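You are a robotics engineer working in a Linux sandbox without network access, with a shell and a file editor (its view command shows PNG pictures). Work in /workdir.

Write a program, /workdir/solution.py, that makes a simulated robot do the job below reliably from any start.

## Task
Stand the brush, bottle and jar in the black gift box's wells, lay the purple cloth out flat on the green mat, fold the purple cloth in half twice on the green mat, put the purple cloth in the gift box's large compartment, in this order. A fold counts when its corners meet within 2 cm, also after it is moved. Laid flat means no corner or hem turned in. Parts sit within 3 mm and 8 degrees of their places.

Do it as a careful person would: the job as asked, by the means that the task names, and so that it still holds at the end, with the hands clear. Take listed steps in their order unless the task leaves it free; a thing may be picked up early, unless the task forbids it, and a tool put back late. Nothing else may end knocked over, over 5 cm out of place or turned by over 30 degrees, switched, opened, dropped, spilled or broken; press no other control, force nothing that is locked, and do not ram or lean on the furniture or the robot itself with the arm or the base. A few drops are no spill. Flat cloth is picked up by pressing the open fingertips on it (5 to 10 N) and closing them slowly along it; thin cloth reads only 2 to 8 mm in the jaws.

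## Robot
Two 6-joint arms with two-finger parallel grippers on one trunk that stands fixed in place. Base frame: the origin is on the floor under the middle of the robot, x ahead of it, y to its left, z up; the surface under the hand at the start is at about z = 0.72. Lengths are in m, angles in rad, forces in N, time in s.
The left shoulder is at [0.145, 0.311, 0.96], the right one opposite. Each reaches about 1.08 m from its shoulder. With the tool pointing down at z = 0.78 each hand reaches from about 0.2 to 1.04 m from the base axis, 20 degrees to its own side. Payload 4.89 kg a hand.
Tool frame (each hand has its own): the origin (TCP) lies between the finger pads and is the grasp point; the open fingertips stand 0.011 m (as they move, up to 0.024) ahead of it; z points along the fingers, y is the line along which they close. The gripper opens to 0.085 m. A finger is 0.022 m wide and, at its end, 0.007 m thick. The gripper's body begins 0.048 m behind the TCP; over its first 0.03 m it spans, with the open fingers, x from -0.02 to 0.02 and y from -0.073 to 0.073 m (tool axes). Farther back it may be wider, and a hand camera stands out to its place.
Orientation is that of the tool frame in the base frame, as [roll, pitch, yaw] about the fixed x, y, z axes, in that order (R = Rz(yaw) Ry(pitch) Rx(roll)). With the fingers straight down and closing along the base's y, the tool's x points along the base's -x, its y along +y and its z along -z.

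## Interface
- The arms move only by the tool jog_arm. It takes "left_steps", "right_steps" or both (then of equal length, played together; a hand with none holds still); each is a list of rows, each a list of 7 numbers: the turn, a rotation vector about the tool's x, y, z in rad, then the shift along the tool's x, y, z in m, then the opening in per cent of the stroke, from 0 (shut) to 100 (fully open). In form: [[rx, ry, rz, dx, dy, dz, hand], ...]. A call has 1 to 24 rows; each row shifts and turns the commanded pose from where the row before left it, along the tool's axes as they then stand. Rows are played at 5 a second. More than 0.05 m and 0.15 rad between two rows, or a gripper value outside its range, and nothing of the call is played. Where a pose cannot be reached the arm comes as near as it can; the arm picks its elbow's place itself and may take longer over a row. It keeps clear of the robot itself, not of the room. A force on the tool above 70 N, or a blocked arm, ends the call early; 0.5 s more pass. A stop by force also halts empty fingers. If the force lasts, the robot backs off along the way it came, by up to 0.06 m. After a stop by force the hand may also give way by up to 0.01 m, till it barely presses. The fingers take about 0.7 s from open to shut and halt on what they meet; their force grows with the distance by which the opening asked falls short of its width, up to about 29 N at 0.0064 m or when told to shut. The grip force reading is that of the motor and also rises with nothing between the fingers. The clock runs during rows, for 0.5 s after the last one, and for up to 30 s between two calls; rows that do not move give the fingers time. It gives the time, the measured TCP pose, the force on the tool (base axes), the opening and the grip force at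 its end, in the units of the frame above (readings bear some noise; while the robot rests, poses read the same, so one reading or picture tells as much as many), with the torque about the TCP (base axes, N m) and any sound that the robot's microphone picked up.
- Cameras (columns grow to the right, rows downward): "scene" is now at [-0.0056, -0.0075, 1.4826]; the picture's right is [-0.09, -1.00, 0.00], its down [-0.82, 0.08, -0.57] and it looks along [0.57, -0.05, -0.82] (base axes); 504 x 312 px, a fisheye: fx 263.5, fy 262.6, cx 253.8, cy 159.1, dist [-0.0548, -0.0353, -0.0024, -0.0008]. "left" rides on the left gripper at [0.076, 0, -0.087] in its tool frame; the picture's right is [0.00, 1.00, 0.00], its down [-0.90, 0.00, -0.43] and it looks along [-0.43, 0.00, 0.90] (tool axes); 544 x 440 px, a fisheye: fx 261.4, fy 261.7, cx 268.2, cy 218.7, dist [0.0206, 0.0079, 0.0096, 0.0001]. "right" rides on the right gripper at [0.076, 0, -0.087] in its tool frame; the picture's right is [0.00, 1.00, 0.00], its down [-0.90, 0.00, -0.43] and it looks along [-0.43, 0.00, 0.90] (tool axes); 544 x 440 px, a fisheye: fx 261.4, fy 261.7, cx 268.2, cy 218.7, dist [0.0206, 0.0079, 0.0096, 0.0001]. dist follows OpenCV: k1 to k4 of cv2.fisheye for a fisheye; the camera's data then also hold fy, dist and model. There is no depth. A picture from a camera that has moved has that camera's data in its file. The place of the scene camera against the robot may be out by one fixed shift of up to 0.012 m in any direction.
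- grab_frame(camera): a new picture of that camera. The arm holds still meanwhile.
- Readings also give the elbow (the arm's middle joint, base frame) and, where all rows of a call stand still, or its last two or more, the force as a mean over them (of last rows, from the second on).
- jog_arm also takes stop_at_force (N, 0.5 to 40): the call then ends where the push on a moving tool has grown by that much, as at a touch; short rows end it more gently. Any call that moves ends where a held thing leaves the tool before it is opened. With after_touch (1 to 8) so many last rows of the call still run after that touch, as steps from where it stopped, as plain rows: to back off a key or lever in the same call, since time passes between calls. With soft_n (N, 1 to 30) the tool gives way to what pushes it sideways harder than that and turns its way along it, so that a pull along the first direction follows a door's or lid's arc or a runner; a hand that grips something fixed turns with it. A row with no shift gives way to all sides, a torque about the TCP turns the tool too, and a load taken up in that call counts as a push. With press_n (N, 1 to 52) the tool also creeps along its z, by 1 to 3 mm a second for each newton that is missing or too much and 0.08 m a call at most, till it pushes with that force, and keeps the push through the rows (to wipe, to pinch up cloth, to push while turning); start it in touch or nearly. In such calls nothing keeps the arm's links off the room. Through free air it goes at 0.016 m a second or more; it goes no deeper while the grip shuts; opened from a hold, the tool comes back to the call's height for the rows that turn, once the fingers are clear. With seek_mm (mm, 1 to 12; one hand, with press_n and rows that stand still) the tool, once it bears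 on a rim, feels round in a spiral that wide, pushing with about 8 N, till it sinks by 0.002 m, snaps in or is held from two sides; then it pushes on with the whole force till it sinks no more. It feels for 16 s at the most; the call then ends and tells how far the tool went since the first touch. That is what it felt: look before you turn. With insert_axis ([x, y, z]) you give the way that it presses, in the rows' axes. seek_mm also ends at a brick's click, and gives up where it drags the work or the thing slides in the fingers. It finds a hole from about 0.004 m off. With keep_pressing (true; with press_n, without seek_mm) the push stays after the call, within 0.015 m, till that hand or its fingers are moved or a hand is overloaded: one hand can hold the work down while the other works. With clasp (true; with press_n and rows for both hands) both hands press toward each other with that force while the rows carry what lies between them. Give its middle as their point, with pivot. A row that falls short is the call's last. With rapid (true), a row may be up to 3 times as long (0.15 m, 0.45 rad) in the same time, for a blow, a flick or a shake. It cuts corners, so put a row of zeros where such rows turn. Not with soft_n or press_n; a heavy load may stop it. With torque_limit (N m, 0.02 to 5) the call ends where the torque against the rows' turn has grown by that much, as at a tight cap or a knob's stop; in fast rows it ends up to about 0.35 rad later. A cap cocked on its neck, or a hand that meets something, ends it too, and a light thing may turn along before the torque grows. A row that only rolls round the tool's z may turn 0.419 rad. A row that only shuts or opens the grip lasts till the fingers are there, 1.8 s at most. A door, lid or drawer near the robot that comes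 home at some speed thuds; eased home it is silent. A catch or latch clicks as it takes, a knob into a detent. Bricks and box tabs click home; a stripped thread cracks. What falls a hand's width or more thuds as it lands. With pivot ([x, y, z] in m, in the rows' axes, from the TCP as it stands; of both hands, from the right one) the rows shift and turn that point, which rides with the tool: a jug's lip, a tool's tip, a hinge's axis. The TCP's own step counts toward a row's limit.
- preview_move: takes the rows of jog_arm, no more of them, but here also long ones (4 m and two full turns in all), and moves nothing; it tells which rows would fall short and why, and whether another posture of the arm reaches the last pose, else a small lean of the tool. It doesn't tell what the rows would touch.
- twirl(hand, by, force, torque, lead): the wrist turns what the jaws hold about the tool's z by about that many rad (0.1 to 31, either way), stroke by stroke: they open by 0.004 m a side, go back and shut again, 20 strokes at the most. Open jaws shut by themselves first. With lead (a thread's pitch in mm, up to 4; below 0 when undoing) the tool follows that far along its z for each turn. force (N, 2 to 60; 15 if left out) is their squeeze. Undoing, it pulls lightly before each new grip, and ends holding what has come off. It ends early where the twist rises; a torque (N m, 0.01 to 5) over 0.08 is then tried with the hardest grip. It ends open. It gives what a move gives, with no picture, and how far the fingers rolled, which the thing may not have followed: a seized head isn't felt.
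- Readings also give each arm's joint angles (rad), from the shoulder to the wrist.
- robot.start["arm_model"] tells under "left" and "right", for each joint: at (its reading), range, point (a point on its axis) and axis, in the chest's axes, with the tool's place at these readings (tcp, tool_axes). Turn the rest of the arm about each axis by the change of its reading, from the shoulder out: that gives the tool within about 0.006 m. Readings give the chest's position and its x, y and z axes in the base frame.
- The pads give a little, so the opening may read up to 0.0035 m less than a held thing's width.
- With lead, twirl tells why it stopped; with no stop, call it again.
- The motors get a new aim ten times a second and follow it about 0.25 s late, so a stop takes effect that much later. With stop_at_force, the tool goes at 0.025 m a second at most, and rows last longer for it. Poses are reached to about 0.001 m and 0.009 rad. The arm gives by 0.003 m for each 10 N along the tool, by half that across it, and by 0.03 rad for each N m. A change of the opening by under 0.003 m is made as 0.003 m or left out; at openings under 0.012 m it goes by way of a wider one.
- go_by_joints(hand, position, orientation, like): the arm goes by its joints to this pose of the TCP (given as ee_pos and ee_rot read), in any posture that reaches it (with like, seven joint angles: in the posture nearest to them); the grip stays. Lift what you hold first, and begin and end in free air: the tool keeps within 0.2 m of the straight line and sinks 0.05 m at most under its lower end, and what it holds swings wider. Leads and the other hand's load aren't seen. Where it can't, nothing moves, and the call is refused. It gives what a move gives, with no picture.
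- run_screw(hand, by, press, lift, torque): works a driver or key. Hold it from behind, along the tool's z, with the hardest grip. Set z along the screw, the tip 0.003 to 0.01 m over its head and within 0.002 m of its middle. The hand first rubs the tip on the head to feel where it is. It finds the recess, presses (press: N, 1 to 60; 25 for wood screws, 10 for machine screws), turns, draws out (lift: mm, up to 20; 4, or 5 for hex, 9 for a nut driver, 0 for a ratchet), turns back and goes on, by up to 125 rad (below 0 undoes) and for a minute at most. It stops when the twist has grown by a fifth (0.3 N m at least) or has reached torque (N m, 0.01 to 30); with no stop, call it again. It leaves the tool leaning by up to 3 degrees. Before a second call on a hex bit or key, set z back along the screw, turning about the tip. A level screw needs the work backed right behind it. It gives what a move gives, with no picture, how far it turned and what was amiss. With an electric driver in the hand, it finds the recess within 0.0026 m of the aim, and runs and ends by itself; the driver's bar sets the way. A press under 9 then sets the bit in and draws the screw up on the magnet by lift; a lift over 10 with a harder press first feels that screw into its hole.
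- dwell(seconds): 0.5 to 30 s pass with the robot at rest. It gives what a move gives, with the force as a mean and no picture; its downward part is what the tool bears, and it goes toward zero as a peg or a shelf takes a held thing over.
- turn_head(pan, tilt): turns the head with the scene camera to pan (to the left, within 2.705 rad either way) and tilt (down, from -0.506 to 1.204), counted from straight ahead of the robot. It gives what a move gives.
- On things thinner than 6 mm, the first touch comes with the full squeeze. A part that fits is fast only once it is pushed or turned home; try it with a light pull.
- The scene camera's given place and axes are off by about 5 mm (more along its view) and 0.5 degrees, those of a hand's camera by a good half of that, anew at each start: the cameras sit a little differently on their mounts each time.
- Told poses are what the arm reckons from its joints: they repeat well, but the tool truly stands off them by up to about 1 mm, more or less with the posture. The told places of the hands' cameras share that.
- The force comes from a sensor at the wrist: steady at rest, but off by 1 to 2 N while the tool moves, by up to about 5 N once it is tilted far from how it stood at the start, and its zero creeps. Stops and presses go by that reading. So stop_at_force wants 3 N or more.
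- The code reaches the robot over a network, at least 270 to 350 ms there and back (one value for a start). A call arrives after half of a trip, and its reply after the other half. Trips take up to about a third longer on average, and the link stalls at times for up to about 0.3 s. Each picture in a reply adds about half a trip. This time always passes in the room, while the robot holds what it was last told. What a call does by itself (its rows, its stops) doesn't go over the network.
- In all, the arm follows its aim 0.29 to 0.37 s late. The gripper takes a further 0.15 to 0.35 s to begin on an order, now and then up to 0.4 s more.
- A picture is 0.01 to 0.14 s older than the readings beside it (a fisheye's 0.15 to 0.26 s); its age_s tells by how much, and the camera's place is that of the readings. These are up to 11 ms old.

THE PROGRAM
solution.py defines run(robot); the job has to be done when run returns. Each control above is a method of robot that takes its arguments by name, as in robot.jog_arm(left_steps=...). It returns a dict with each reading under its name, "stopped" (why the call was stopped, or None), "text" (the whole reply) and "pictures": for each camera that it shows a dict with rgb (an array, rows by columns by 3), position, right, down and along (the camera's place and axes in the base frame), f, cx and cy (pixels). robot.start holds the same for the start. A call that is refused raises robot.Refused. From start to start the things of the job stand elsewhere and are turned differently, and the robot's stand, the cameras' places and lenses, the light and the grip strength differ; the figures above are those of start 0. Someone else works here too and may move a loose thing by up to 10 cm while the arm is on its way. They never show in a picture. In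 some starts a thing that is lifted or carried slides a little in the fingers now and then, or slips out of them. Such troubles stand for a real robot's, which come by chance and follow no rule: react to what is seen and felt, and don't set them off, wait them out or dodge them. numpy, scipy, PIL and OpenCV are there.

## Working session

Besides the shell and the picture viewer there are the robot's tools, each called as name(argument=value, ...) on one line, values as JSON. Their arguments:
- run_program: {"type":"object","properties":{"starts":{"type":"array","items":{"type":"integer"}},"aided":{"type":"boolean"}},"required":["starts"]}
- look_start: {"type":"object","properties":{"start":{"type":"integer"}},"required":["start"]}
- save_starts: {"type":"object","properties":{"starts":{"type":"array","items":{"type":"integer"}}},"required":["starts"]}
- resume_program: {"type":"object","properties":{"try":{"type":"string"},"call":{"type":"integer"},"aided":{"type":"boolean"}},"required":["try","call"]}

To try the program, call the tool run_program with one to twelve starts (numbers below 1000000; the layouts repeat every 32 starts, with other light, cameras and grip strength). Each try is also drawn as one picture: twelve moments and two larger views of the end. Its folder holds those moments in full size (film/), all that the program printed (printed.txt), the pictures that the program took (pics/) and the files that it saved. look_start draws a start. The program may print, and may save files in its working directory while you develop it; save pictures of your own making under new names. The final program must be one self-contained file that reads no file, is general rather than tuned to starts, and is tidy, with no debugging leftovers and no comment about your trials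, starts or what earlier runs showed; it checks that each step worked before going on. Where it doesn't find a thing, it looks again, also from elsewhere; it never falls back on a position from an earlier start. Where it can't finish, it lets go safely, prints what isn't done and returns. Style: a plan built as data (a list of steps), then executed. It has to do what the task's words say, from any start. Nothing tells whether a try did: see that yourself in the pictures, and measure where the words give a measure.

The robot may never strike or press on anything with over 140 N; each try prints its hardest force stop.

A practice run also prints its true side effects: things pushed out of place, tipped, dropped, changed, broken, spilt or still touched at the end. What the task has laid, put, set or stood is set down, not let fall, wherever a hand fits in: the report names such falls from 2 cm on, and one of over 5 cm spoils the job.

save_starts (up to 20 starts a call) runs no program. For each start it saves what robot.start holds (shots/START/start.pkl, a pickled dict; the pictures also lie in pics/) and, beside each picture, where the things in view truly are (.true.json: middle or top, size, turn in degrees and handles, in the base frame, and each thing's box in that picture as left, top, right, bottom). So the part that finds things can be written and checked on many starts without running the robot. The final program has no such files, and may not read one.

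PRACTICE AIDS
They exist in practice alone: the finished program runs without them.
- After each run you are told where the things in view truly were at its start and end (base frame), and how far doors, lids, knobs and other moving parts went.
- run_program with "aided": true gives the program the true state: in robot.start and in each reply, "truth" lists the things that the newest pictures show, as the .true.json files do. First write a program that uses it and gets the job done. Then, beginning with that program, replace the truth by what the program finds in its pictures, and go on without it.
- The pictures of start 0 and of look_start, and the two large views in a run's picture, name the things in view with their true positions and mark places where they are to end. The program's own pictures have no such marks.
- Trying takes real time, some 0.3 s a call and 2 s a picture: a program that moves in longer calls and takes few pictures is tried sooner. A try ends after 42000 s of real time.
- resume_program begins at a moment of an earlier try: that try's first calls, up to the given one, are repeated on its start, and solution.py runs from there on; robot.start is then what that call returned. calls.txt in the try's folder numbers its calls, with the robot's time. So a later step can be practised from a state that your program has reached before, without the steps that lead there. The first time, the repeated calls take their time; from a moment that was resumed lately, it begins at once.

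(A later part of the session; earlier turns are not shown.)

```bash
cd /workdir; cat dev/sheet.py dev/pinch.py
```

```text
# ---------------------------------------------------------------- seeing the cloth

SIDE = 0.287                 # the cloth's edge

Tip = namedtuple("Tip", "place angle inward")


def purpleness(view):
    red, blue, _ = view.tints()
    return np.minimum(red + blue - 0.36, 2 * np.minimum(red + 0.03, blue - 0.15))


class Outline:
    """The cloth's outline from above, anticlockwise in even steps."""

    STEP = 0.002

    def __init__(self, points, cut_off):
        closed = np.vstack([points, points[:1]])
        run = np.append(0, np.cumsum(np.linalg.norm(np.diff(closed, axis=0), axis=1)))
        self.points = np.stack([np.interp(np.arange(0, run[-1], self.STEP), run, column) for column in closed.T], 1)
        shape = (self.points * 1000).astype(np.float32)
        if cv2.contourArea(shape, oriented=True) < 0:
            self.points = self.points[::-1]
        moments = cv2.moments(shape)
        self.share = moments["m00"] * 1e-6 / SIDE ** 2
        self.centre = np.array([moments["m10"], moments["m01"]]) / moments["m00"] / 1000
        self.cut_off = cut_off
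        self.corners = self._fitted_corners()
        self.sides = np.linalg.norm(np.roll(self.corners, -1, 0) - self.corners, axis=1)
        self.middle = self.corners.mean(0)
        self.outward = np.array([unit(corner - self.middle) for corner in self.corners])
        self.points_out = self.points[(self.points @ self.outward.T).argmax(0)]
        self.gaps = ((self.corners - self.points_out) * self.outward).sum(1)

    def _fitted_corners(self):
        """Where straight lines through the middle parts of the four sides meet."""
        rough, lines = rectangle_round(self.points), []
        for start, end in zip(rough, np.roll(rough, -1, 0)):
            way, span = unit(end - start), length(end - start)
            along, inward = (self.points - start) @ way, (self.points - start) @ leftward(way)
            on_side = (np.abs(along / span - 0.5) < 0.36) & (inward < 0.03)
            if on_side.sum() < 12:
                return rough
            slope, offset = np.polyfit(along[on_side], inward[on_side], 1)
            normal = leftward(way) - np.clip(slope, -0.3, 0.3) * way
            lines.append((normal, normal @ start + offset))
        return np.array([np.linalg.solve([a[0], b[0]], [a[1], b[1]]) for a, b in zip(lines[-1:] + lines, lines)])

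    def halving(self, way):
        """The middles of the two sides that `way` crosses, the second further that way."""
        middles = (self.corners + np.roll(self.corners, 1, 0)) / 2
        index = np.argmax([unit(each - self.middle) @ way for each in middles])
        return middles[index - 2], middles[index]

    def flaw(self):
        """By how much the outline falls short of the open cloth's: at a corner, along a hem or by being askew."""
        hems = np.linalg.norm(self.points_out - np.roll(self.points_out, 1, 0), axis=1)
        diagonals = np.linalg.norm(self.corners[:2] - self.corners[2:], axis=1)
        return max(self.gaps.max(), SIDE - 0.003 - hems.min(), np.ptp(diagonals) / 2 - 0.005)

    def beside(self, tip, toward, distance):
        """The edge so far from a tip toward another place, and the way along it."""
        index = np.linalg.norm(self.points - tip, axis=1).argmin()
        steps = np.array([distance - 0.02, distance, distance + 0.02]) / self.STEP
        before, edge, after = min((self.points[(index + (side * steps).astype(int)) % len(self.points)] for side in (1, -1)),
                                  key=lambda points: length(points[2] - toward))
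        return edge, unit(after - before)

    def depth(self, points):
        """How far inside the outline each point lies."""
        shape = (self.points * 1000).astype(np.float32)
        return np.array([cv2.pointPolygonTest(shape, tuple(point * 1000), True) for point in points]) / 1000

    def tips(self, bluntest=2.4, span=0.024):
        """The places where the outline comes to a point."""
        steps = int(span / self.STEP)
        ahead, behind = (np.arctan2(*(np.roll(self.points, shift, 0) - self.points).T[::-1]) for shift in (-steps, steps))
        angles = (behind - ahead) % (2 * np.pi)
        sharpest = ndimage.minimum_filter1d(angles, 3 * steps // 2, mode="wrap")
        return [Tip(self.points[i], angles[i], heading(ahead[i] + angles[i] / 2))
                for i in np.flatnonzero((angles == sharpest) & (angles < max(bluntest, angles.min() + 0.01)))]

    def hems(self):
        """Pairs of tips that may be the two ends of one hem, each with how much speaks against that."""
        found = []
        for first, second in itertools.permutations(self.tips(2.5), 2):
            way, span = unit(second.place - first.place), length(second.place - first.place)
            if not 0.72 * SIDE < span < 1.08 * SIDE or leftward(way) @ (self.centre - first.place) < 0:
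                continue
            bulge = np.abs(self.depth(np.linspace(first.place, second.place, 12))).max()
            inward = [unit(leftward(way) + way), unit(leftward(way) - way)]
            skew = sum(abs(wrap(bearing(tip.inward) - bearing(ideal))) + 0.5 * abs(tip.angle - 1.65)
                       for tip, ideal in zip((first, second), inward))
            ends = [Tip(tip.place, tip.angle, unit(tip.inward + ideal)) for tip, ideal in zip((first, second), inward)]
            found.append((skew + 25 * bulge + 30 * max(0.0, 0.96 * SIDE - span), ends))
        return found


def cloth_outline(views, near, half=0.4, cell=0.0015, z=TABLE + 0.002):
    """The outline that all the views agree on, or None where they show no cloth."""
    chart = Chart(near, half, cell, z)
    score = np.min([np.where(view.shows(chart.points), view.sample(purpleness(view), chart.points), np.inf) for view in views], 0)
    unseen = np.isinf(score)
    mask = ndimage.binary_opening(ndimage.binary_closing((score > 0) & ~unseen, iterations=2))
    for points, area in chart.patches(mask)[:1]:
        if area > 0.003:
            columns, rows = chart.cells(points).round().astype(int).T
            cut_off = ndimage.binary_dilation(unseen, iterations=3, border_value=1)[rows, columns].any()
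            return Outline(ndimage.gaussian_filter1d(points, 1.0, axis=0, mode="wrap"), bool(cut_off))
    return None

# ---------------------------------------------------------------- hands on the cloth

# The fingers are set down round `place`, `opening` apart along `inward`, and meet `shift` further that way.
# They may be turned off that line by up to `swing`.
Pinch = namedtuple("Pinch", "place inward opening shift swing", defaults=[0.0, 0.0])


def pinch_at(edge, inward, margin, opening, swing=0.7):
    """A pinch whose outer finger starts `margin` inside the cloth's edge, while the inner one stands still."""
    return Pinch(edge + (margin + opening / 2) * inward, inward, opening, opening / 2, swing)


def trailing(hang, run):
    """A path of (way still to go, height) that sweeps the hem of hanging cloth along for `run`, and lays it out."""
    return [(hang + run + 0.02, hang + 0.03), (hang + run, hang - 0.008),
            (0.9 * hang + 0.25 * run, 0.9 * hang - 0.008), (0.45 * hang, 0.42 * hang)]


class Pincher:
    """Looks at the cloth, pinches it up, carries it and lets it go."""

    def __init__(self, room):
        self.room, self.arms = room, room.arms
        self.seen_at = None

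    def holds(self, hand):
        return self.arms.grip[hand] == 0 and self.arms.opening(hand) > 0.001 and self.arms.squeeze(hand) > 3

    def holding(self):
        return [hand for hand in HANDS if self.holds(hand)]

    def fingertips(self, hand):
        return self.arms.frame(hand)(UP * fingertip(self.arms.opening(hand)))

    def watch(self, hand, xy, height=0.33, turns=(0.0,), z=TABLE + 0.002):
        """The cloth's outline as one hand's camera shows it from above xy, or None."""
        room, arms, views = self.room, self.arms, []
        for turn in sorted(turns, reverse=bool(arms.pose(hand)[3] > arms.azimuth(hand, xy))):
            yaw = arms.azimuth(hand, xy) + turn
            over = pose(xy + heading(yaw) * (0.066 - 0.12 * height), TABLE + height, yaw)
            room.bring({hand: over}, STROKE, staying=self.holding())
            views.append(arms.look(hand))
        return cloth_outline(views, xy, z=z)

    def find(self, height=0.33, **how):
        """The whole outline of the cloth, which lies free; looked for ever further afield."""
        room, xy = self.room, self.seen_at
        elsewhere = [room.spot(room.middle + out, along) for along in (-0.3, 0.05, 0.4) for out in (0.1, -0.12)]
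        if xy is None:
            outline = cloth_outline(room.head_views(), room.mat, 0.8, 0.004)
            xy = elsewhere.pop(0) if outline is None else outline.centre
        for _ in range(10):
            outline = self.watch(room.handiest(xy), xy, height, **how)
            if outline is not None and not outline.cut_off:
                self.seen_at = outline.centre
                return outline
            if outline is not None:
                xy, height = outline.centre, min(height + 0.05, 0.45)
            elif elsewhere:
                xy, height = elsewhere.pop(0), 0.38
        self.seen_at = None
        raise Trouble("the purple cloth is not in sight")

    def tips_at(self, xy, height, yaw, lean, opening):
        """The pose with the fingertips over xy, the lowest of them `height` above the table."""
        axes = frame_of(pose(xy, 0, yaw, lean)).axes
        rise = np.abs(axes[2, :2]) @ (0.011, opening / 2 + 0.007)
        place = at_height(xy, TABLE + height + rise) - axes[:, 2] * fingertip(opening)
        return pose(place, place[2], yaw, lean)

    def lean_for(self, hand, xy, height, opening=0.0, least=(0.0, 0.0)):
        """How the hand must lean, from `least` on outward, to have its fingertips there."""
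        leans = least + np.arange(0, 0.9 + 2 * min(height, 0.15), 0.02)[:, None] * unit(xy - self.arms.shoulder[hand][:2])
        return next((lean for lean in leans if self.arms.stretch(hand, self.tips_at(xy, height, 0.0, lean, opening)) <= 0), leans[-1])

    def reaching(self, hand, xy, height, yaw, lean=(0.0, 0.0), opening=0.0):
        """The same, leaning as the arm needs it, and higher where the gripper would meet something."""
        obstacles = self.room.obstacles()
        for extra in np.arange(0, 0.1, 0.004):
            q = self.tips_at(xy, height + extra, yaw, self.lean_for(hand, xy, height + extra, opening, lean), opening)
            if self.arms.clear_of(hand, q, opening, obstacles) > -0.003:
                break
        return q

    def awkward(self, poses):
        """How ill it suits the arms to have the hands at these poses."""
        arms, obstacles = self.arms, self.room.obstacles()
        reached = {hand: arms.within_reach(hand, q) for hand, q in poses.items()}
        cost = 20 * max(0.045 - arms.apart(reached), 0) if len(poses) > 1 else 0.0
        for hand, q in reached.items():
            cost += 2 * length(q[4:]) ** 2 + 40 * length(q[:2] - poses[hand][:2]) + 5 * max(arms.twist(hand, poses[hand]) - 2.6, 0) \
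                + 8 * max(arms.cramp(hand, q) + 0.02, 0) + 8 * max(0.3 - q[0], 0) + 80 * max(0.01 - arms.clear_of(hand, q, 0.04, obstacles), 0)
        return cost

    def pinch_poses(self, hand, pinch, turn, least):
        """The ways to set both fingertips down for a pinch that is to be turned later, each with its cost."""
        arms, obstacles, xy = self.arms, self.room.obstacles(), pinch.place
        swings = [swing for swing in (0.0, -0.2, 0.2, -0.4, 0.4, -0.7, 0.7) if abs(swing) <= pinch.swing]
        for swing, side in itertools.product(swings, (-1, 1)):
            yaw = arms.unwound(hand, pose(xy, TABLE, bearing(pinch.inward) + swing + side * np.pi / 2))[3]
            way = heading(yaw) * np.sign(heading(yaw) @ (xy - arms.shoulder[hand][:2]))
            way *= -1 if arms.cramp(hand, pose(xy, TABLE + 0.02)) > 0 else 1
            for lean in way * (way @ least + np.arange(0, 0.9, 0.04)[:, None]):
                q = self.tips_at(xy, self.room.floor(xy), yaw, lean, pinch.opening)
                if arms.stretch(hand, shifted(q, z=0.015)) <= -0.004 and arms.cramp(hand, q) <= 0:
                    free = arms.clear_of(hand, q, pinch.opening, obstacles)
                    twist = max(arms.twist(hand, q), arms.twist(hand, shifted(q, yaw=turn)))
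                    if free > 0.004 and twist < arms.ROLL - 0.1:
                        yield 2 * abs(swing) + length(lean) + 0.15 * twist + 50 * max(0.01 - free, 0), q
                    break

    def gap_after(self, pinches, poses):
        """The room between the arms once these pinches are made, and lifted a little."""
        arms, holders = self.arms, {hand: self.arms.pose(hand) for hand in self.holding()}
        if len({**holders, **poses}) < 2:
            return np.inf
        return min(arms.apart({**holders, **{hand: arms.within_reach(hand, shifted(q, pinches[hand].shift * pinches[hand].inward, z))
                                             for hand, q in poses.items()}}) for z in (0.0, 0.12))

    def best_poses(self, pinches, turn=0.0):
        """How awkward the pinches are at the least, and the poses for them; None if they cannot be made.

        Hands that come close lean their wrists apart.
        """
        middle, best = np.mean([pinch.place for pinch in pinches.values()], 0), (np.inf, None)
        for lean in (0.0, 0.15, 0.3)[:2 * len(pinches) - 1]:
            choices = itertools.product(*(self.pinch_poses(hand, pinch, turn, lean * unit(middle - pinch.place)) for hand, pinch in pinches.items()))
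            for cost, poses in sorted(((sum(costs), dict(zip(pinches, poses))) for costs, poses in (zip(*each) for each in choices)),
                                      key=lambda each: each[0])[:40]:
                if cost < best[0]:
                    gap = self.gap_after(pinches, poses)
                    cost += 20 * max(0.03 - gap, 0)
                    if gap > -0.005 and cost < best[0]:
                        best = (cost, poses)
            if best[0] < 0.9 and self.gap_after(pinches, best[1]) > 0.03:
                break
        return best

    def easiest(self, pinches):
        """The pinches shared out among the hands in the least awkward way."""
        shares = [dict(zip(hands, pinches)) for hands in (HANDS, HANDS[::-1])]
        return min(shares, key=lambda share: self.best_poses(share)[0])

    def still_there(self, hand, outline, xy):
        """Whether the hand's camera shows the cloth round xy where the outline has it."""
        view, chart = self.arms.look(hand), Chart(xy, 0.07, 0.005, TABLE + 0.003)
        depth = outline.depth(chart.points[..., :2].reshape(-1, 2)).reshape(chart.size, -1)
        telling = view.shows(chart.points) & (np.abs(depth) > 0.007)
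        wrong = ((view.sample(purpleness(view), chart.points) > 0) != (depth > 0))[telling]
        wrong.sum() > 3 and DBG.log("     still there", wrong.sum(), telling.sum())  # dbg
        return wrong.sum() <= 0.05 * telling.sum() + 3

    def approach(self, poses, openings, outline=None):
        """Bring the fingertips to just above their places; given an outline, see that the cloth has not been moved."""
        self.room.bring({hand: shifted(q, z=0.07) for hand, q in poses.items()}, STROKE, staying=self.holding())
        if outline and not all(self.still_there(hand, outline, q[:2]) for hand, q in poses.items()):
            raise Trouble("the purple cloth has been moved")
        self.arms.move({hand: [shifted(q, z=0.035), shifted(q, z=0.016)] for hand, q in poses.items()}, openings, rest=2)

    def touch_down(self, hands, force=4):
        """Lower the hands till one of them bears."""
        self.arms.move({hand: [shifted(self.arms.pose(hand), z=-0.035)] for hand in hands}, step=0.008, stop_at_force=force)

    def stroking(self, hand, inward, gaps, shift):
        """Rows that set the fingers to these gaps along the table, and move the hand inward by `shift` of each change."""
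        q, line = self.arms.pose(hand), unit(self.arms.frame(hand).axes[:2, 1])
        line *= np.sign(line @ inward)
        return [(shifted(q, line * shift * (gaps[0] - gap), fingertip(gap) - fingertip(gaps[0])), gap) for gap in gaps]

    def nip(self, pinches, press):
        """Press the open fingertips on the cloth, close them along it and lift; returns the hands that missed."""
        arms = self.arms
        self.touch_down(pinches)
        shares = np.concatenate([np.ones(4), np.linspace(1, 0, 9), np.zeros(3)])
        for _ in range(2):
            if not arms.play({hand: self.stroking(hand, pinch.inward, shares * min(arms.opening(hand), pinch.opening), pinch.shift / pinch.opening)
                              for hand, pinch in pinches.items()}, press_n=press):
                break
        DBG.log("     press", [(hand, np.round(arms.readings[hand + "_force"], 1), round(self.fingertips(hand)[2] - TABLE, 4)) for hand in pinches])  # dbg
        with contextlib.suppress(Slip):
            arms.move({hand: [shifted(arms.pose(hand), z=0.015)] for hand in pinches}, step=0.008, rest=1)
        DBG.log("     nip", [(hand, arms.pose(hand)[3:].round(2), arms.opening(hand), self.holds(hand)) for hand in pinches])  # dbg
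        return [hand for hand in pinches if not self.holds(hand) or arms.opening(hand) < 0.0014]

    def pinch(self, pinches, outline=None, turn=0.0, again=True):
        """Take hold of the cloth; with `again`, a hand that misses has a second and wider try."""
        arms, poses = self.arms, self.best_poses(pinches, turn)[1]
        if poses is None:
            raise Trouble("there is no room to pinch the purple cloth")
        self.approach(poses, {hand: pinches[hand].opening for hand in poses}, outline)
        missed = self.nip(pinches, 7)
        if missed and again:
            wider = {hand: pinches[hand]._replace(opening=pinches[hand].opening + 0.012, shift=pinches[hand].shift * 1.25) for hand in missed}
            arms.set_grips({hand: wider[hand].opening for hand in missed})
            arms.move({hand: [shifted(poses[hand], pinch.shift / 4 * pinch.inward, 0.016)] for hand, pinch in wider.items()}, rest=1)
            missed = self.nip(wider, 9)
        elif missed:
            self.unpinch({hand: pinch.inward for hand, pinch in pinches.items()}, 0.055, 0.0)
        if missed:
            raise Trouble("the fingers missed the purple cloth")

    def carry(self, legs, **options):
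        """Take the hands through legs of {hand: pose}, and see that they still hold the cloth."""
        self.arms.move({hand: [leg[hand] for leg in legs] for hand in legs[0]}, **options)
        if not all(self.holds(hand) for hand in legs[0]):
            raise Slip("the purple cloth slipped from the fingers")

    def legs(self, ends, turns, lead, path, opening=0.0):
        """The poses along a path of (way still to go, height) to `ends`, with each hand's yaw and lean as in `turns`."""
        return [{hand: self.reaching(hand, end - lead * back, height, turns[hand][0], turns[hand][1:], opening)
                 for hand, end in ends.items()} for back, height in path]

    def draw_out(self, legs):
        self.carry(legs[:1], rest=2)
        self.carry(legs[1:], step=0.025)

    def shake(self, hands):
        arms, swing = self.arms, 0.09 * self.room.out
        arms.play({hand: [(arms.within_reach(hand, shifted(arms.pose(hand), -swing * k)), 0.0) for k in (1, 0, 1, 0, 0)]
                   for hand in hands}, rapid=True)

    def let_go(self, hands, opening=0.045, ahead=(0.0, 0.0), rise=0.0):
        arms = self.arms
        arms.play({hand: [(arms.within_reach(hand, shifted(arms.pose(hand), np.multiply(ahead, share), rise * share)), opening)
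                          for share in (0.0, 0.0, 0.25, 0.5, 0.75, 1.0)] for hand in hands})
        arms.move({hand: [shifted(arms.pose(hand), z=0.05)] for hand in hands})

    def unpinch(self, inwards, opening, shift, press=4):
        """Press the fingertips down and open them, the hand moving outward by `shift` of that, which smooths a ridge."""
        arms = self.arms
        self.touch_down(inwards, 3)
        gaps = np.concatenate([[0.0], np.linspace(0.012, opening, 7), [opening]])
        rows = {hand: self.stroking(hand, inward, gaps, shift) for hand, inward in inwards.items()}
        arms.play({hand: [(rows[hand][0][0], arms.grip[hand])] * 2 + rows[hand][1:] for hand in rows}, press_n=press)
        DBG.log("     unpinch", [(hand, np.round(arms.readings[hand + "_force"], 1), round(self.fingertips(hand)[2] - TABLE, 4)) for hand in inwards])  # dbg
        with contextlib.suppress(Slip):
            arms.move({hand: [shifted(arms.pose(hand), z=0.015)] for hand in inwards})
        arms.move({hand: [shifted(arms.pose(hand), z=0.035)] for hand in inwards})
```

```bash
cd /workdir; cat dev/cloth.py
```

```text
# ---------------------------------------------------------------- laying the cloth out flat

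class Spreader:
    """Works the cloth from a heap to lying flat on the mat.

    The corner that trails when the cloth is drawn over the table comes to lie free; taken with the next
    corner along its hem, it lets the cloth hang open.
    """

    def __init__(self, hands):
        self.hands, self.room, self.arms = hands, hands.room, hands.arms
        self.drawn = None        # the way the cloth was last drawn over the table

    def mat_spot(self):
        """Where on the mat the cloth's middle is to lie: clear of the box, and handy for both arms."""
        room, obstacles, lane = self.room, self.room.obstacles(), np.array([np.sign(self.room.middle) * 0.07, 0.0])

        def cost(offset):
            centre = room.spot(*offset)
            lean = max(length(self.hands.lean_for(hand, centre + 0.125 * (room.out + side * room.left), 0.006))
                       for hand, side in zip(HANDS, (1, -1)))
            cramp = max(self.arms.cramp(hand, pose(centre + 0.125 * (side * room.left - room.out), TABLE + 0.03)) for hand, side in zip(HANDS, (1, -1)))
            margins = np.append(MAT / 2 - np.abs(offset) - SIDE / 2, free_from(obstacles, room.spot(*offset + lane), room.out, np.abs(lane) + SIDE / 2) - 0.015)
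            return 1.5 * lean ** 2 + 3 * max(cramp, 0) + 12 * np.maximum(0.03 - margins, 0).sum() + length(centre - room.HANDY * room.out)
        return room.spot(*min(itertools.product(np.linspace(-0.055, 0.055, 9), np.linspace(-0.06, 0.06, 13)), key=cost))

    def work_spot(self):
        """The middle of a free stretch of table, handy for both arms."""
        room, obstacles = self.room, self.room.obstacles()

        def cost(offset):
            centre = room.spot(*offset)
            nearest = centre[0] - 0.165 * abs(room.out[0]) - 0.15 * abs(room.left[0])
            strain = max(self.arms.stretch(hand, pose(centre + 0.15 * room.out, TABLE + 0.03)) for hand in HANDS)
            cramp = max(self.arms.cramp(hand, pose(centre - 0.16 * room.out, TABLE + 0.03)) for hand in HANDS)
            return 2.5 * max(cramp + 0.03, 0) + 30 * max(0.035 - free_from(obstacles, centre, room.out, (0.19, 0.22)), 0) + 15 * max(0.33 - nearest, 0) \
                + 3 * max(strain + 0.02, 0) + length(centre - (0.5, 0.0))
        outs = np.sign(room.middle) * np.linspace(0.0, 0.36, 25)
        return room.spot(*min(itertools.product(outs, np.linspace(-0.2, 0.2, 21)), key=cost))

    def turn_abreast(self, left, right):
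        """The turn that brings hands at these two places side by side."""
        return wrap(bearing(self.room.left) - bearing(left[:2] - right[:2]))

    def beside(self, xy, span, turn=0.0):
        return {hand: xy + side * span / 2 * heading(bearing(self.room.left) + turn) for hand, side in zip(HANDS, (1, -1))}

    def abreast(self, xy, span, height, turns):
        """Both hands side by side over xy."""
        return self.hands.legs(self.beside(xy, span), turns, self.room.out, [(0.0, height)])[0]

    def stretch(self, xy, height):
        """Lift the cloth with both hands and draw it just taut; returns the hands' distance and how they are turned."""
        arms, hands = self.arms, self.hands
        left, right = map(hands.fingertips, HANDS)
        turn, span, legs = self.turn_abreast(left, right), max(length(left - right) - 0.005, 0.11), []
        for share in np.linspace(0, 1, 2 + int(abs(turn) / 0.6)):
            turns = {hand: np.append(arms.pose(hand)[3] + share * turn, arms.pose(hand)[4:] * (1 - share ** 2)) for hand in HANDS}
            ends = self.beside((left + right)[:2] / 2, span, (share - 1) * turn)
            legs += hands.legs(ends, turns, self.room.out, [(0.0, 0.1 + 0.05 * share)])
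        hands.carry(legs + [self.abreast(xy, span, height, turns)])
        free = OTHER[self.room.box_hand]
        hands.carry([{free: self.abreast(xy, min(span + 0.3, 0.86 - span), height, turns)[free]}], step=0.006, stop_at_force=3.5)
        taut = length(hands.fingertips("left") - hands.fingertips("right"))
        DBG.log("     span", round(span, 3), round(taut, 3)); DBG.held("taut", arms, HANDS, self.room.out)  # dbg
        return taut, turns

    def set_down(self, finish, span, turns, lead, run):
        """Draw the stretched cloth out up to `finish`, and smooth out the corners that were held."""
        hands, ends = self.hands, self.beside(finish, span)
        inwards = {hand: -unit(lead + side * self.room.left) for hand, side in zip(HANDS, (1, -1))}
        back = {hand: ends[hand] + 0.012 * inwards[hand] for hand in HANDS}
        hands.draw_out(hands.legs(ends, turns, lead, trailing(0.25, run) + [(0.025, 0.045), (0.0, 0.032)])
                       + hands.legs(back, turns, lead, [(0.0, 0.01)], 0.06))
        hands.unpinch(inwards, 0.06, 0.6)
        self.drawn = lead

    def spread(self, lead):
        """Stretch the cloth between both hands, shake it and draw it out on the free table."""
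        hands, middle = self.hands, self.work_spot()
        hands.seen_at = middle + 0.03 * lead
        span, turns = self.stretch(middle, 0.38)
        hands.carry([self.abreast(middle, span - 0.01, 0.38, turns)])
        hands.shake(HANDS)
        self.set_down(middle + 0.15 * lead, span - 0.008, turns, lead, 0.05)

    def lay_on_mat(self, lead):
        """Stretch the cloth by the corners of a hem and draw it out on the mat, that hem ahead."""
        self.hands.seen_at = self.mat_spot()
        finish = self.hands.seen_at + lead * (SIDE / 2 - 0.04)
        span, turns = self.stretch(finish - lead * 0.33, 0.33)
        self.set_down(finish, span - 0.006, turns, lead, 0.12)

    def iron(self, outline):
        """Stroke outward the corner that is drawn in most; with the other corner of the near or far hem, if that can be done."""
        hands, worst = self.hands, outline.gaps.argmax()
        partner = max(((worst + 1) % 4, worst - 1), key=lambda i: abs((outline.corners[i] - outline.corners[worst]) @ self.room.left))
        strokes = [pinch_at(outline.corners[i], -outline.outward[i], -0.001, 0.07) for i in (worst, partner)]
        for count in (2, 1)[int(V["single"] and outline.gaps[partner] < 0.004 < outline.gaps[worst]):]:
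            share = hands.easiest(strokes[:count])
            cost, poses = hands.best_poses(share)
            if poses and (cost < 1.8 or count == 1):
                DBG.log("     iron", count, worst, round(cost, 2))  # dbg
                hands.approach({hand: q + pose(share[hand].inward * 0.029, 0.006, 0.0, -share[hand].inward * V["heel"])
                                for hand, q in poses.items()}, dict.fromkeys(poses, 0.012))
                hands.unpinch({hand: stroke.inward for hand, stroke in share.items()}, 0.07, 0.5)
                return True
        return False

    def slide(self, outline):
        """Press on the open cloth near both sides, and draw it to its place on the mat; False if that cannot be done."""
        room, hands, arms, goal = self.room, self.hands, self.arms, self.mat_spot()
        (right, left), (near, far) = outline.halving(room.left), outline.halving(room.out)
        ahead, turn = 0.38 * unit(goal - outline.middle) @ room.out, self.turn_abreast(left, right)
        starts = {hand: outline.middle + 0.8 * (side - outline.middle) + ahead * (far - near) for hand, side in zip(HANDS, (left, right))}
        ends = {hand: goal + turned(UP * turn)[:2, :2] @ (start - outline.middle) * 1.01 for hand, start in starts.items()}
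        yaws = {hand: arms.azimuth(hand, (starts[hand] + ends[hand]) / 2) for hand in HANDS}
        first, last = ({hand: hands.reaching(hand, places[hand], 0.001, yaws[hand] + by) for hand in HANDS}
                       for places, by in ((starts, 0.0), (ends, turn)))
        if abs(turn) > 0.4 or free_from(room.obstacles(), (goal + outline.middle) / 2, room.out, (SIDE / 2, SIDE / 2)) < 0.01 \
                or max(hands.awkward(first), hands.awkward(last)) > 1.5:
            return False
        DBG.log("     slide", goal - outline.middle, round(turn, 2), hands.awkward(first), hands.awkward(last))  # dbg
        hands.approach(first, dict.fromkeys(HANDS, 0.012), outline)
        hands.touch_down(HANDS, 3)
        hands.seen_at = goal
        arms.play({hand: [(arms.pose(hand), 0.012)] * 3 for hand in HANDS}, press_n=4)
        arms.move({hand: [shifted(last[hand], z=arms.place(hand)[2] - first[hand][2])] for hand in HANDS}, step=0.015, press_n=4)
        arms.move({hand: [shifted(arms.pose(hand), z=0.05)] for hand in HANDS})
        return True

    def trail(self, hand):
        """Let the cloth hang from one hand and draw it out on the free table, away from the box."""
        room, arms, hands, middle = self.room, self.arms, self.hands, self.work_spot()
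        middle += room.to_box * max(0.0, -0.12 - (middle - room.mat) @ room.to_box)
        yaw, hands.seen_at = arms.pose(hand)[3], middle - 0.05 * room.to_box

        def at(ahead, height):
            return {hand: hands.reaching(hand, middle - room.to_box * ahead, height, yaw)}
        room.bring({}, staying=[hand])
        hands.carry([{hand: arms.raised(hand, TABLE + 0.4)}, at(-0.05, 0.47)])
        hands.shake([hand])
        last = [at(0.13, 0.09), at(0.16, 0.016)] if hand == room.box_hand else [at(0.19, 0.04), at(0.26, 0.016)]
        hands.carry([at(-0.19, 0.39), at(-0.06, 0.28)] + last)

    def take_any(self, hands, pinches):
        """Make the first of the pinches that one of these hands can get at."""
        shares = [{hand: pinch} for hand in hands for pinch in pinches]
        self.hands.pinch(next((share for share in shares if self.hands.best_poses(share)[1]), shares[0]))

    def edge_pinch(self, outline, tip, toward):
        """A pinch along the very edge beside a tip, which takes only the outermost of several layers."""
        edge, way = outline.beside(tip.place, toward, 0.035)
        return Pinch(edge, way, 0.046, 0.0, 0.2)

    def take_up(self, outline, by_edge):
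        """Take a heap with one hand, at a tip or by the edge beside one."""
        room = self.room
        tips = sorted(outline.tips(), key=lambda tip: 0.05 * abs(tip.angle - 1.4) - length(tip.place - outline.centre)
                      + room.dice.uniform(0, 0.03) * by_edge)
        DBG.state("heap", room, outline, marks=[tips[0].place])  # dbg
        self.take_any([OTHER[room.box_hand], room.box_hand],
                      [self.edge_pinch(outline, tip, outline.centre + room.dice.normal(size=2)) if by_edge
                       else pinch_at(tip.place, tip.inward, 0.007, 0.048) for tip in tips])

    def open_out(self, hand):
        """Trail the cloth from the hand that holds it, take its far end with the other, and spread it."""
        hands = self.hands
        self.trail(hand)
        if hand == self.room.box_hand:
            return
        grip = hands.fingertips(hand)[:2]
        outline = hands.watch(OTHER[hand], grip + 0.3 * self.room.to_box, 0.28)
        if outline is None:
            raise Trouble("the purple cloth does not trail from the hand")
        tips = sorted(outline.tips(2.6), key=lambda tip: -length(tip.place - grip))
        shoulders = [tip for tip in tips if length(tip.place - tips[0].place) > 0.04
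                     and length(tip.place - grip) > 0.72 * length(tips[0].place - grip)]
        DBG.state("kite", self.room, outline, marks=[(shoulders + tips)[0].place])  # dbg
        self.take_any([OTHER[hand]], [pinch_at(tip.place, tip.inward, 0.007, 0.048) for tip in shoulders + tips])
        self.spread(self.room.out)

    def best_hem(self, outline, idle):
        """The pinches at the ends of the likeliest hem, their turn, the way to lead and the doubt; or None.

        The longer no headway has been made, the more the choice is left to chance.
        """
        room, best = self.room, (3.0, None)
        for doubt, ends in sorted(outline.hems(), key=lambda each: each[0])[:5]:
            behind = [0.0 if self.drawn is None else (outline.centre - end.place) @ self.drawn for end in ends]
            cost = doubt + 1.0 - (8 * max(behind) if self.drawn is not None and outline.share < 0.93 else 4 * outline.share - 2)
            cost += room.dice.uniform(-0.3, 0.3) * idle
            pinches = [self.edge_pinch(outline, end, other.place) if outline.share < 0.56 and idle and back == max(behind) > 0.05
                       else pinch_at(end.place, end.inward, 0.013, 0.044) for end, other, back in zip(ends, ends[::-1], behind)]
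            for lead, (left, right) in ((room.out, pinches[::-1]), (-room.out, pinches)):
                turn, held = self.turn_abreast(left.place, right.place), dict(left=left, right=right)
                if abs(turn) < 1.9 and cost < best[0]:
                    total = cost + 0.3 * (self.hands.best_poses(held, turn)[0] + abs(turn) + (not self.ends_on_mat(lead)))
                    if total < best[0]:
                        best = (total, (held, turn, lead, doubt))
        DBG.log("     best hem", round(best[0], 2), "idle", idle, best[1] and (round(best[1][1], 2), best[1][2], round(best[1][3], 2)))  # dbg
        return best[1]

    def ends_on_mat(self, lead):
        """Whether there is table enough before the mat to draw the cloth onto it that way."""
        return self.room.middle * (lead @ self.room.out) < 0

    def put_down(self):
        """Lower whatever the hands still hold of the cloth to the table, and let go."""
        arms, hands = self.arms, self.hands
        for _ in range(3):
            with contextlib.suppress(Trouble):
                high = [hand for hand in hands.holding() if arms.place(hand)[2] > TABLE + 0.07]
                if high:
                    arms.move({hand: [hands.reaching(hand, hands.fingertips(hand)[:2], 0.03, arms.pose(hand)[3])] for hand in high})
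                shut = [hand for hand in HANDS if arms.grip[hand] == 0]
                if shut:
                    hands.let_go(shut)
                return

    def lay_flat(self):
        """Returns the outline of the cloth as it lies flat on the mat."""
        arms, hands = self.arms, self.hands
        self.drawn, widest, idle, takes, touches, leeway = None, 0.0, 0, 0, 0, 0.005
        for _ in range(36):
            if DBG.now() > V["cap"]: raise SystemExit  # dbg
            try:
                if len(hands.holding()) == 1 and arms.place(hands.holding()[0])[2] > TABLE + 0.12:
                    arms.set_grips({OTHER[hands.holding()[0]]: STROKE})
                    self.open_out(hands.holding()[0])
                self.put_down()
                outline = hands.find()
                if outline.share > 0.93 and outline.flaw() < 0.027:
                    DBG.state("rough", self.room, outline, 0.18)  # dbg
                    placed = self.room.within_mat(outline.points) > 0.006
                    if placed and outline.flaw() < leeway:
                        return outline
                    touches, leeway = touches + 1, min(leeway + 0.0013 * placed, 0.011)
                    if touches <= 5 and (self.iron if placed else self.slide)(outline):
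                        continue
                idle = 0 if outline.share > min(widest + 0.04, 0.93) else idle + 1
                widest, touches = max(widest, outline.share), 0
                hem = self.best_hem(outline, idle) if idle < 3 + 2 * (outline.share > 0.75) and outline.share > 0.3 else None
                if hem is None:
                    self.take_up(outline, by_edge=takes % 2 == 1)
                    widest, takes = 0.0, takes + 1
                    self.open_out(hands.holding()[0])
                    continue
                pinches, turn, lead, doubt = hem
                DBG.state("hem", self.room, outline, marks=[each.place for each in pinches.values()])  # dbg
                hands.pinch(pinches, turn=turn)
                self.drawn = None
                (self.lay_on_mat if doubt < 1.0 and outline.share > 0.55 and self.ends_on_mat(lead) else self.spread)(lead)
            except Trouble as trouble:
                DBG.log("TROUBLE", trouble)  # dbg
                if isinstance(trouble, Stuck):
                    self.put_down()
                    self.room.park()
        raise Trouble("the purple cloth does not come flat")
```

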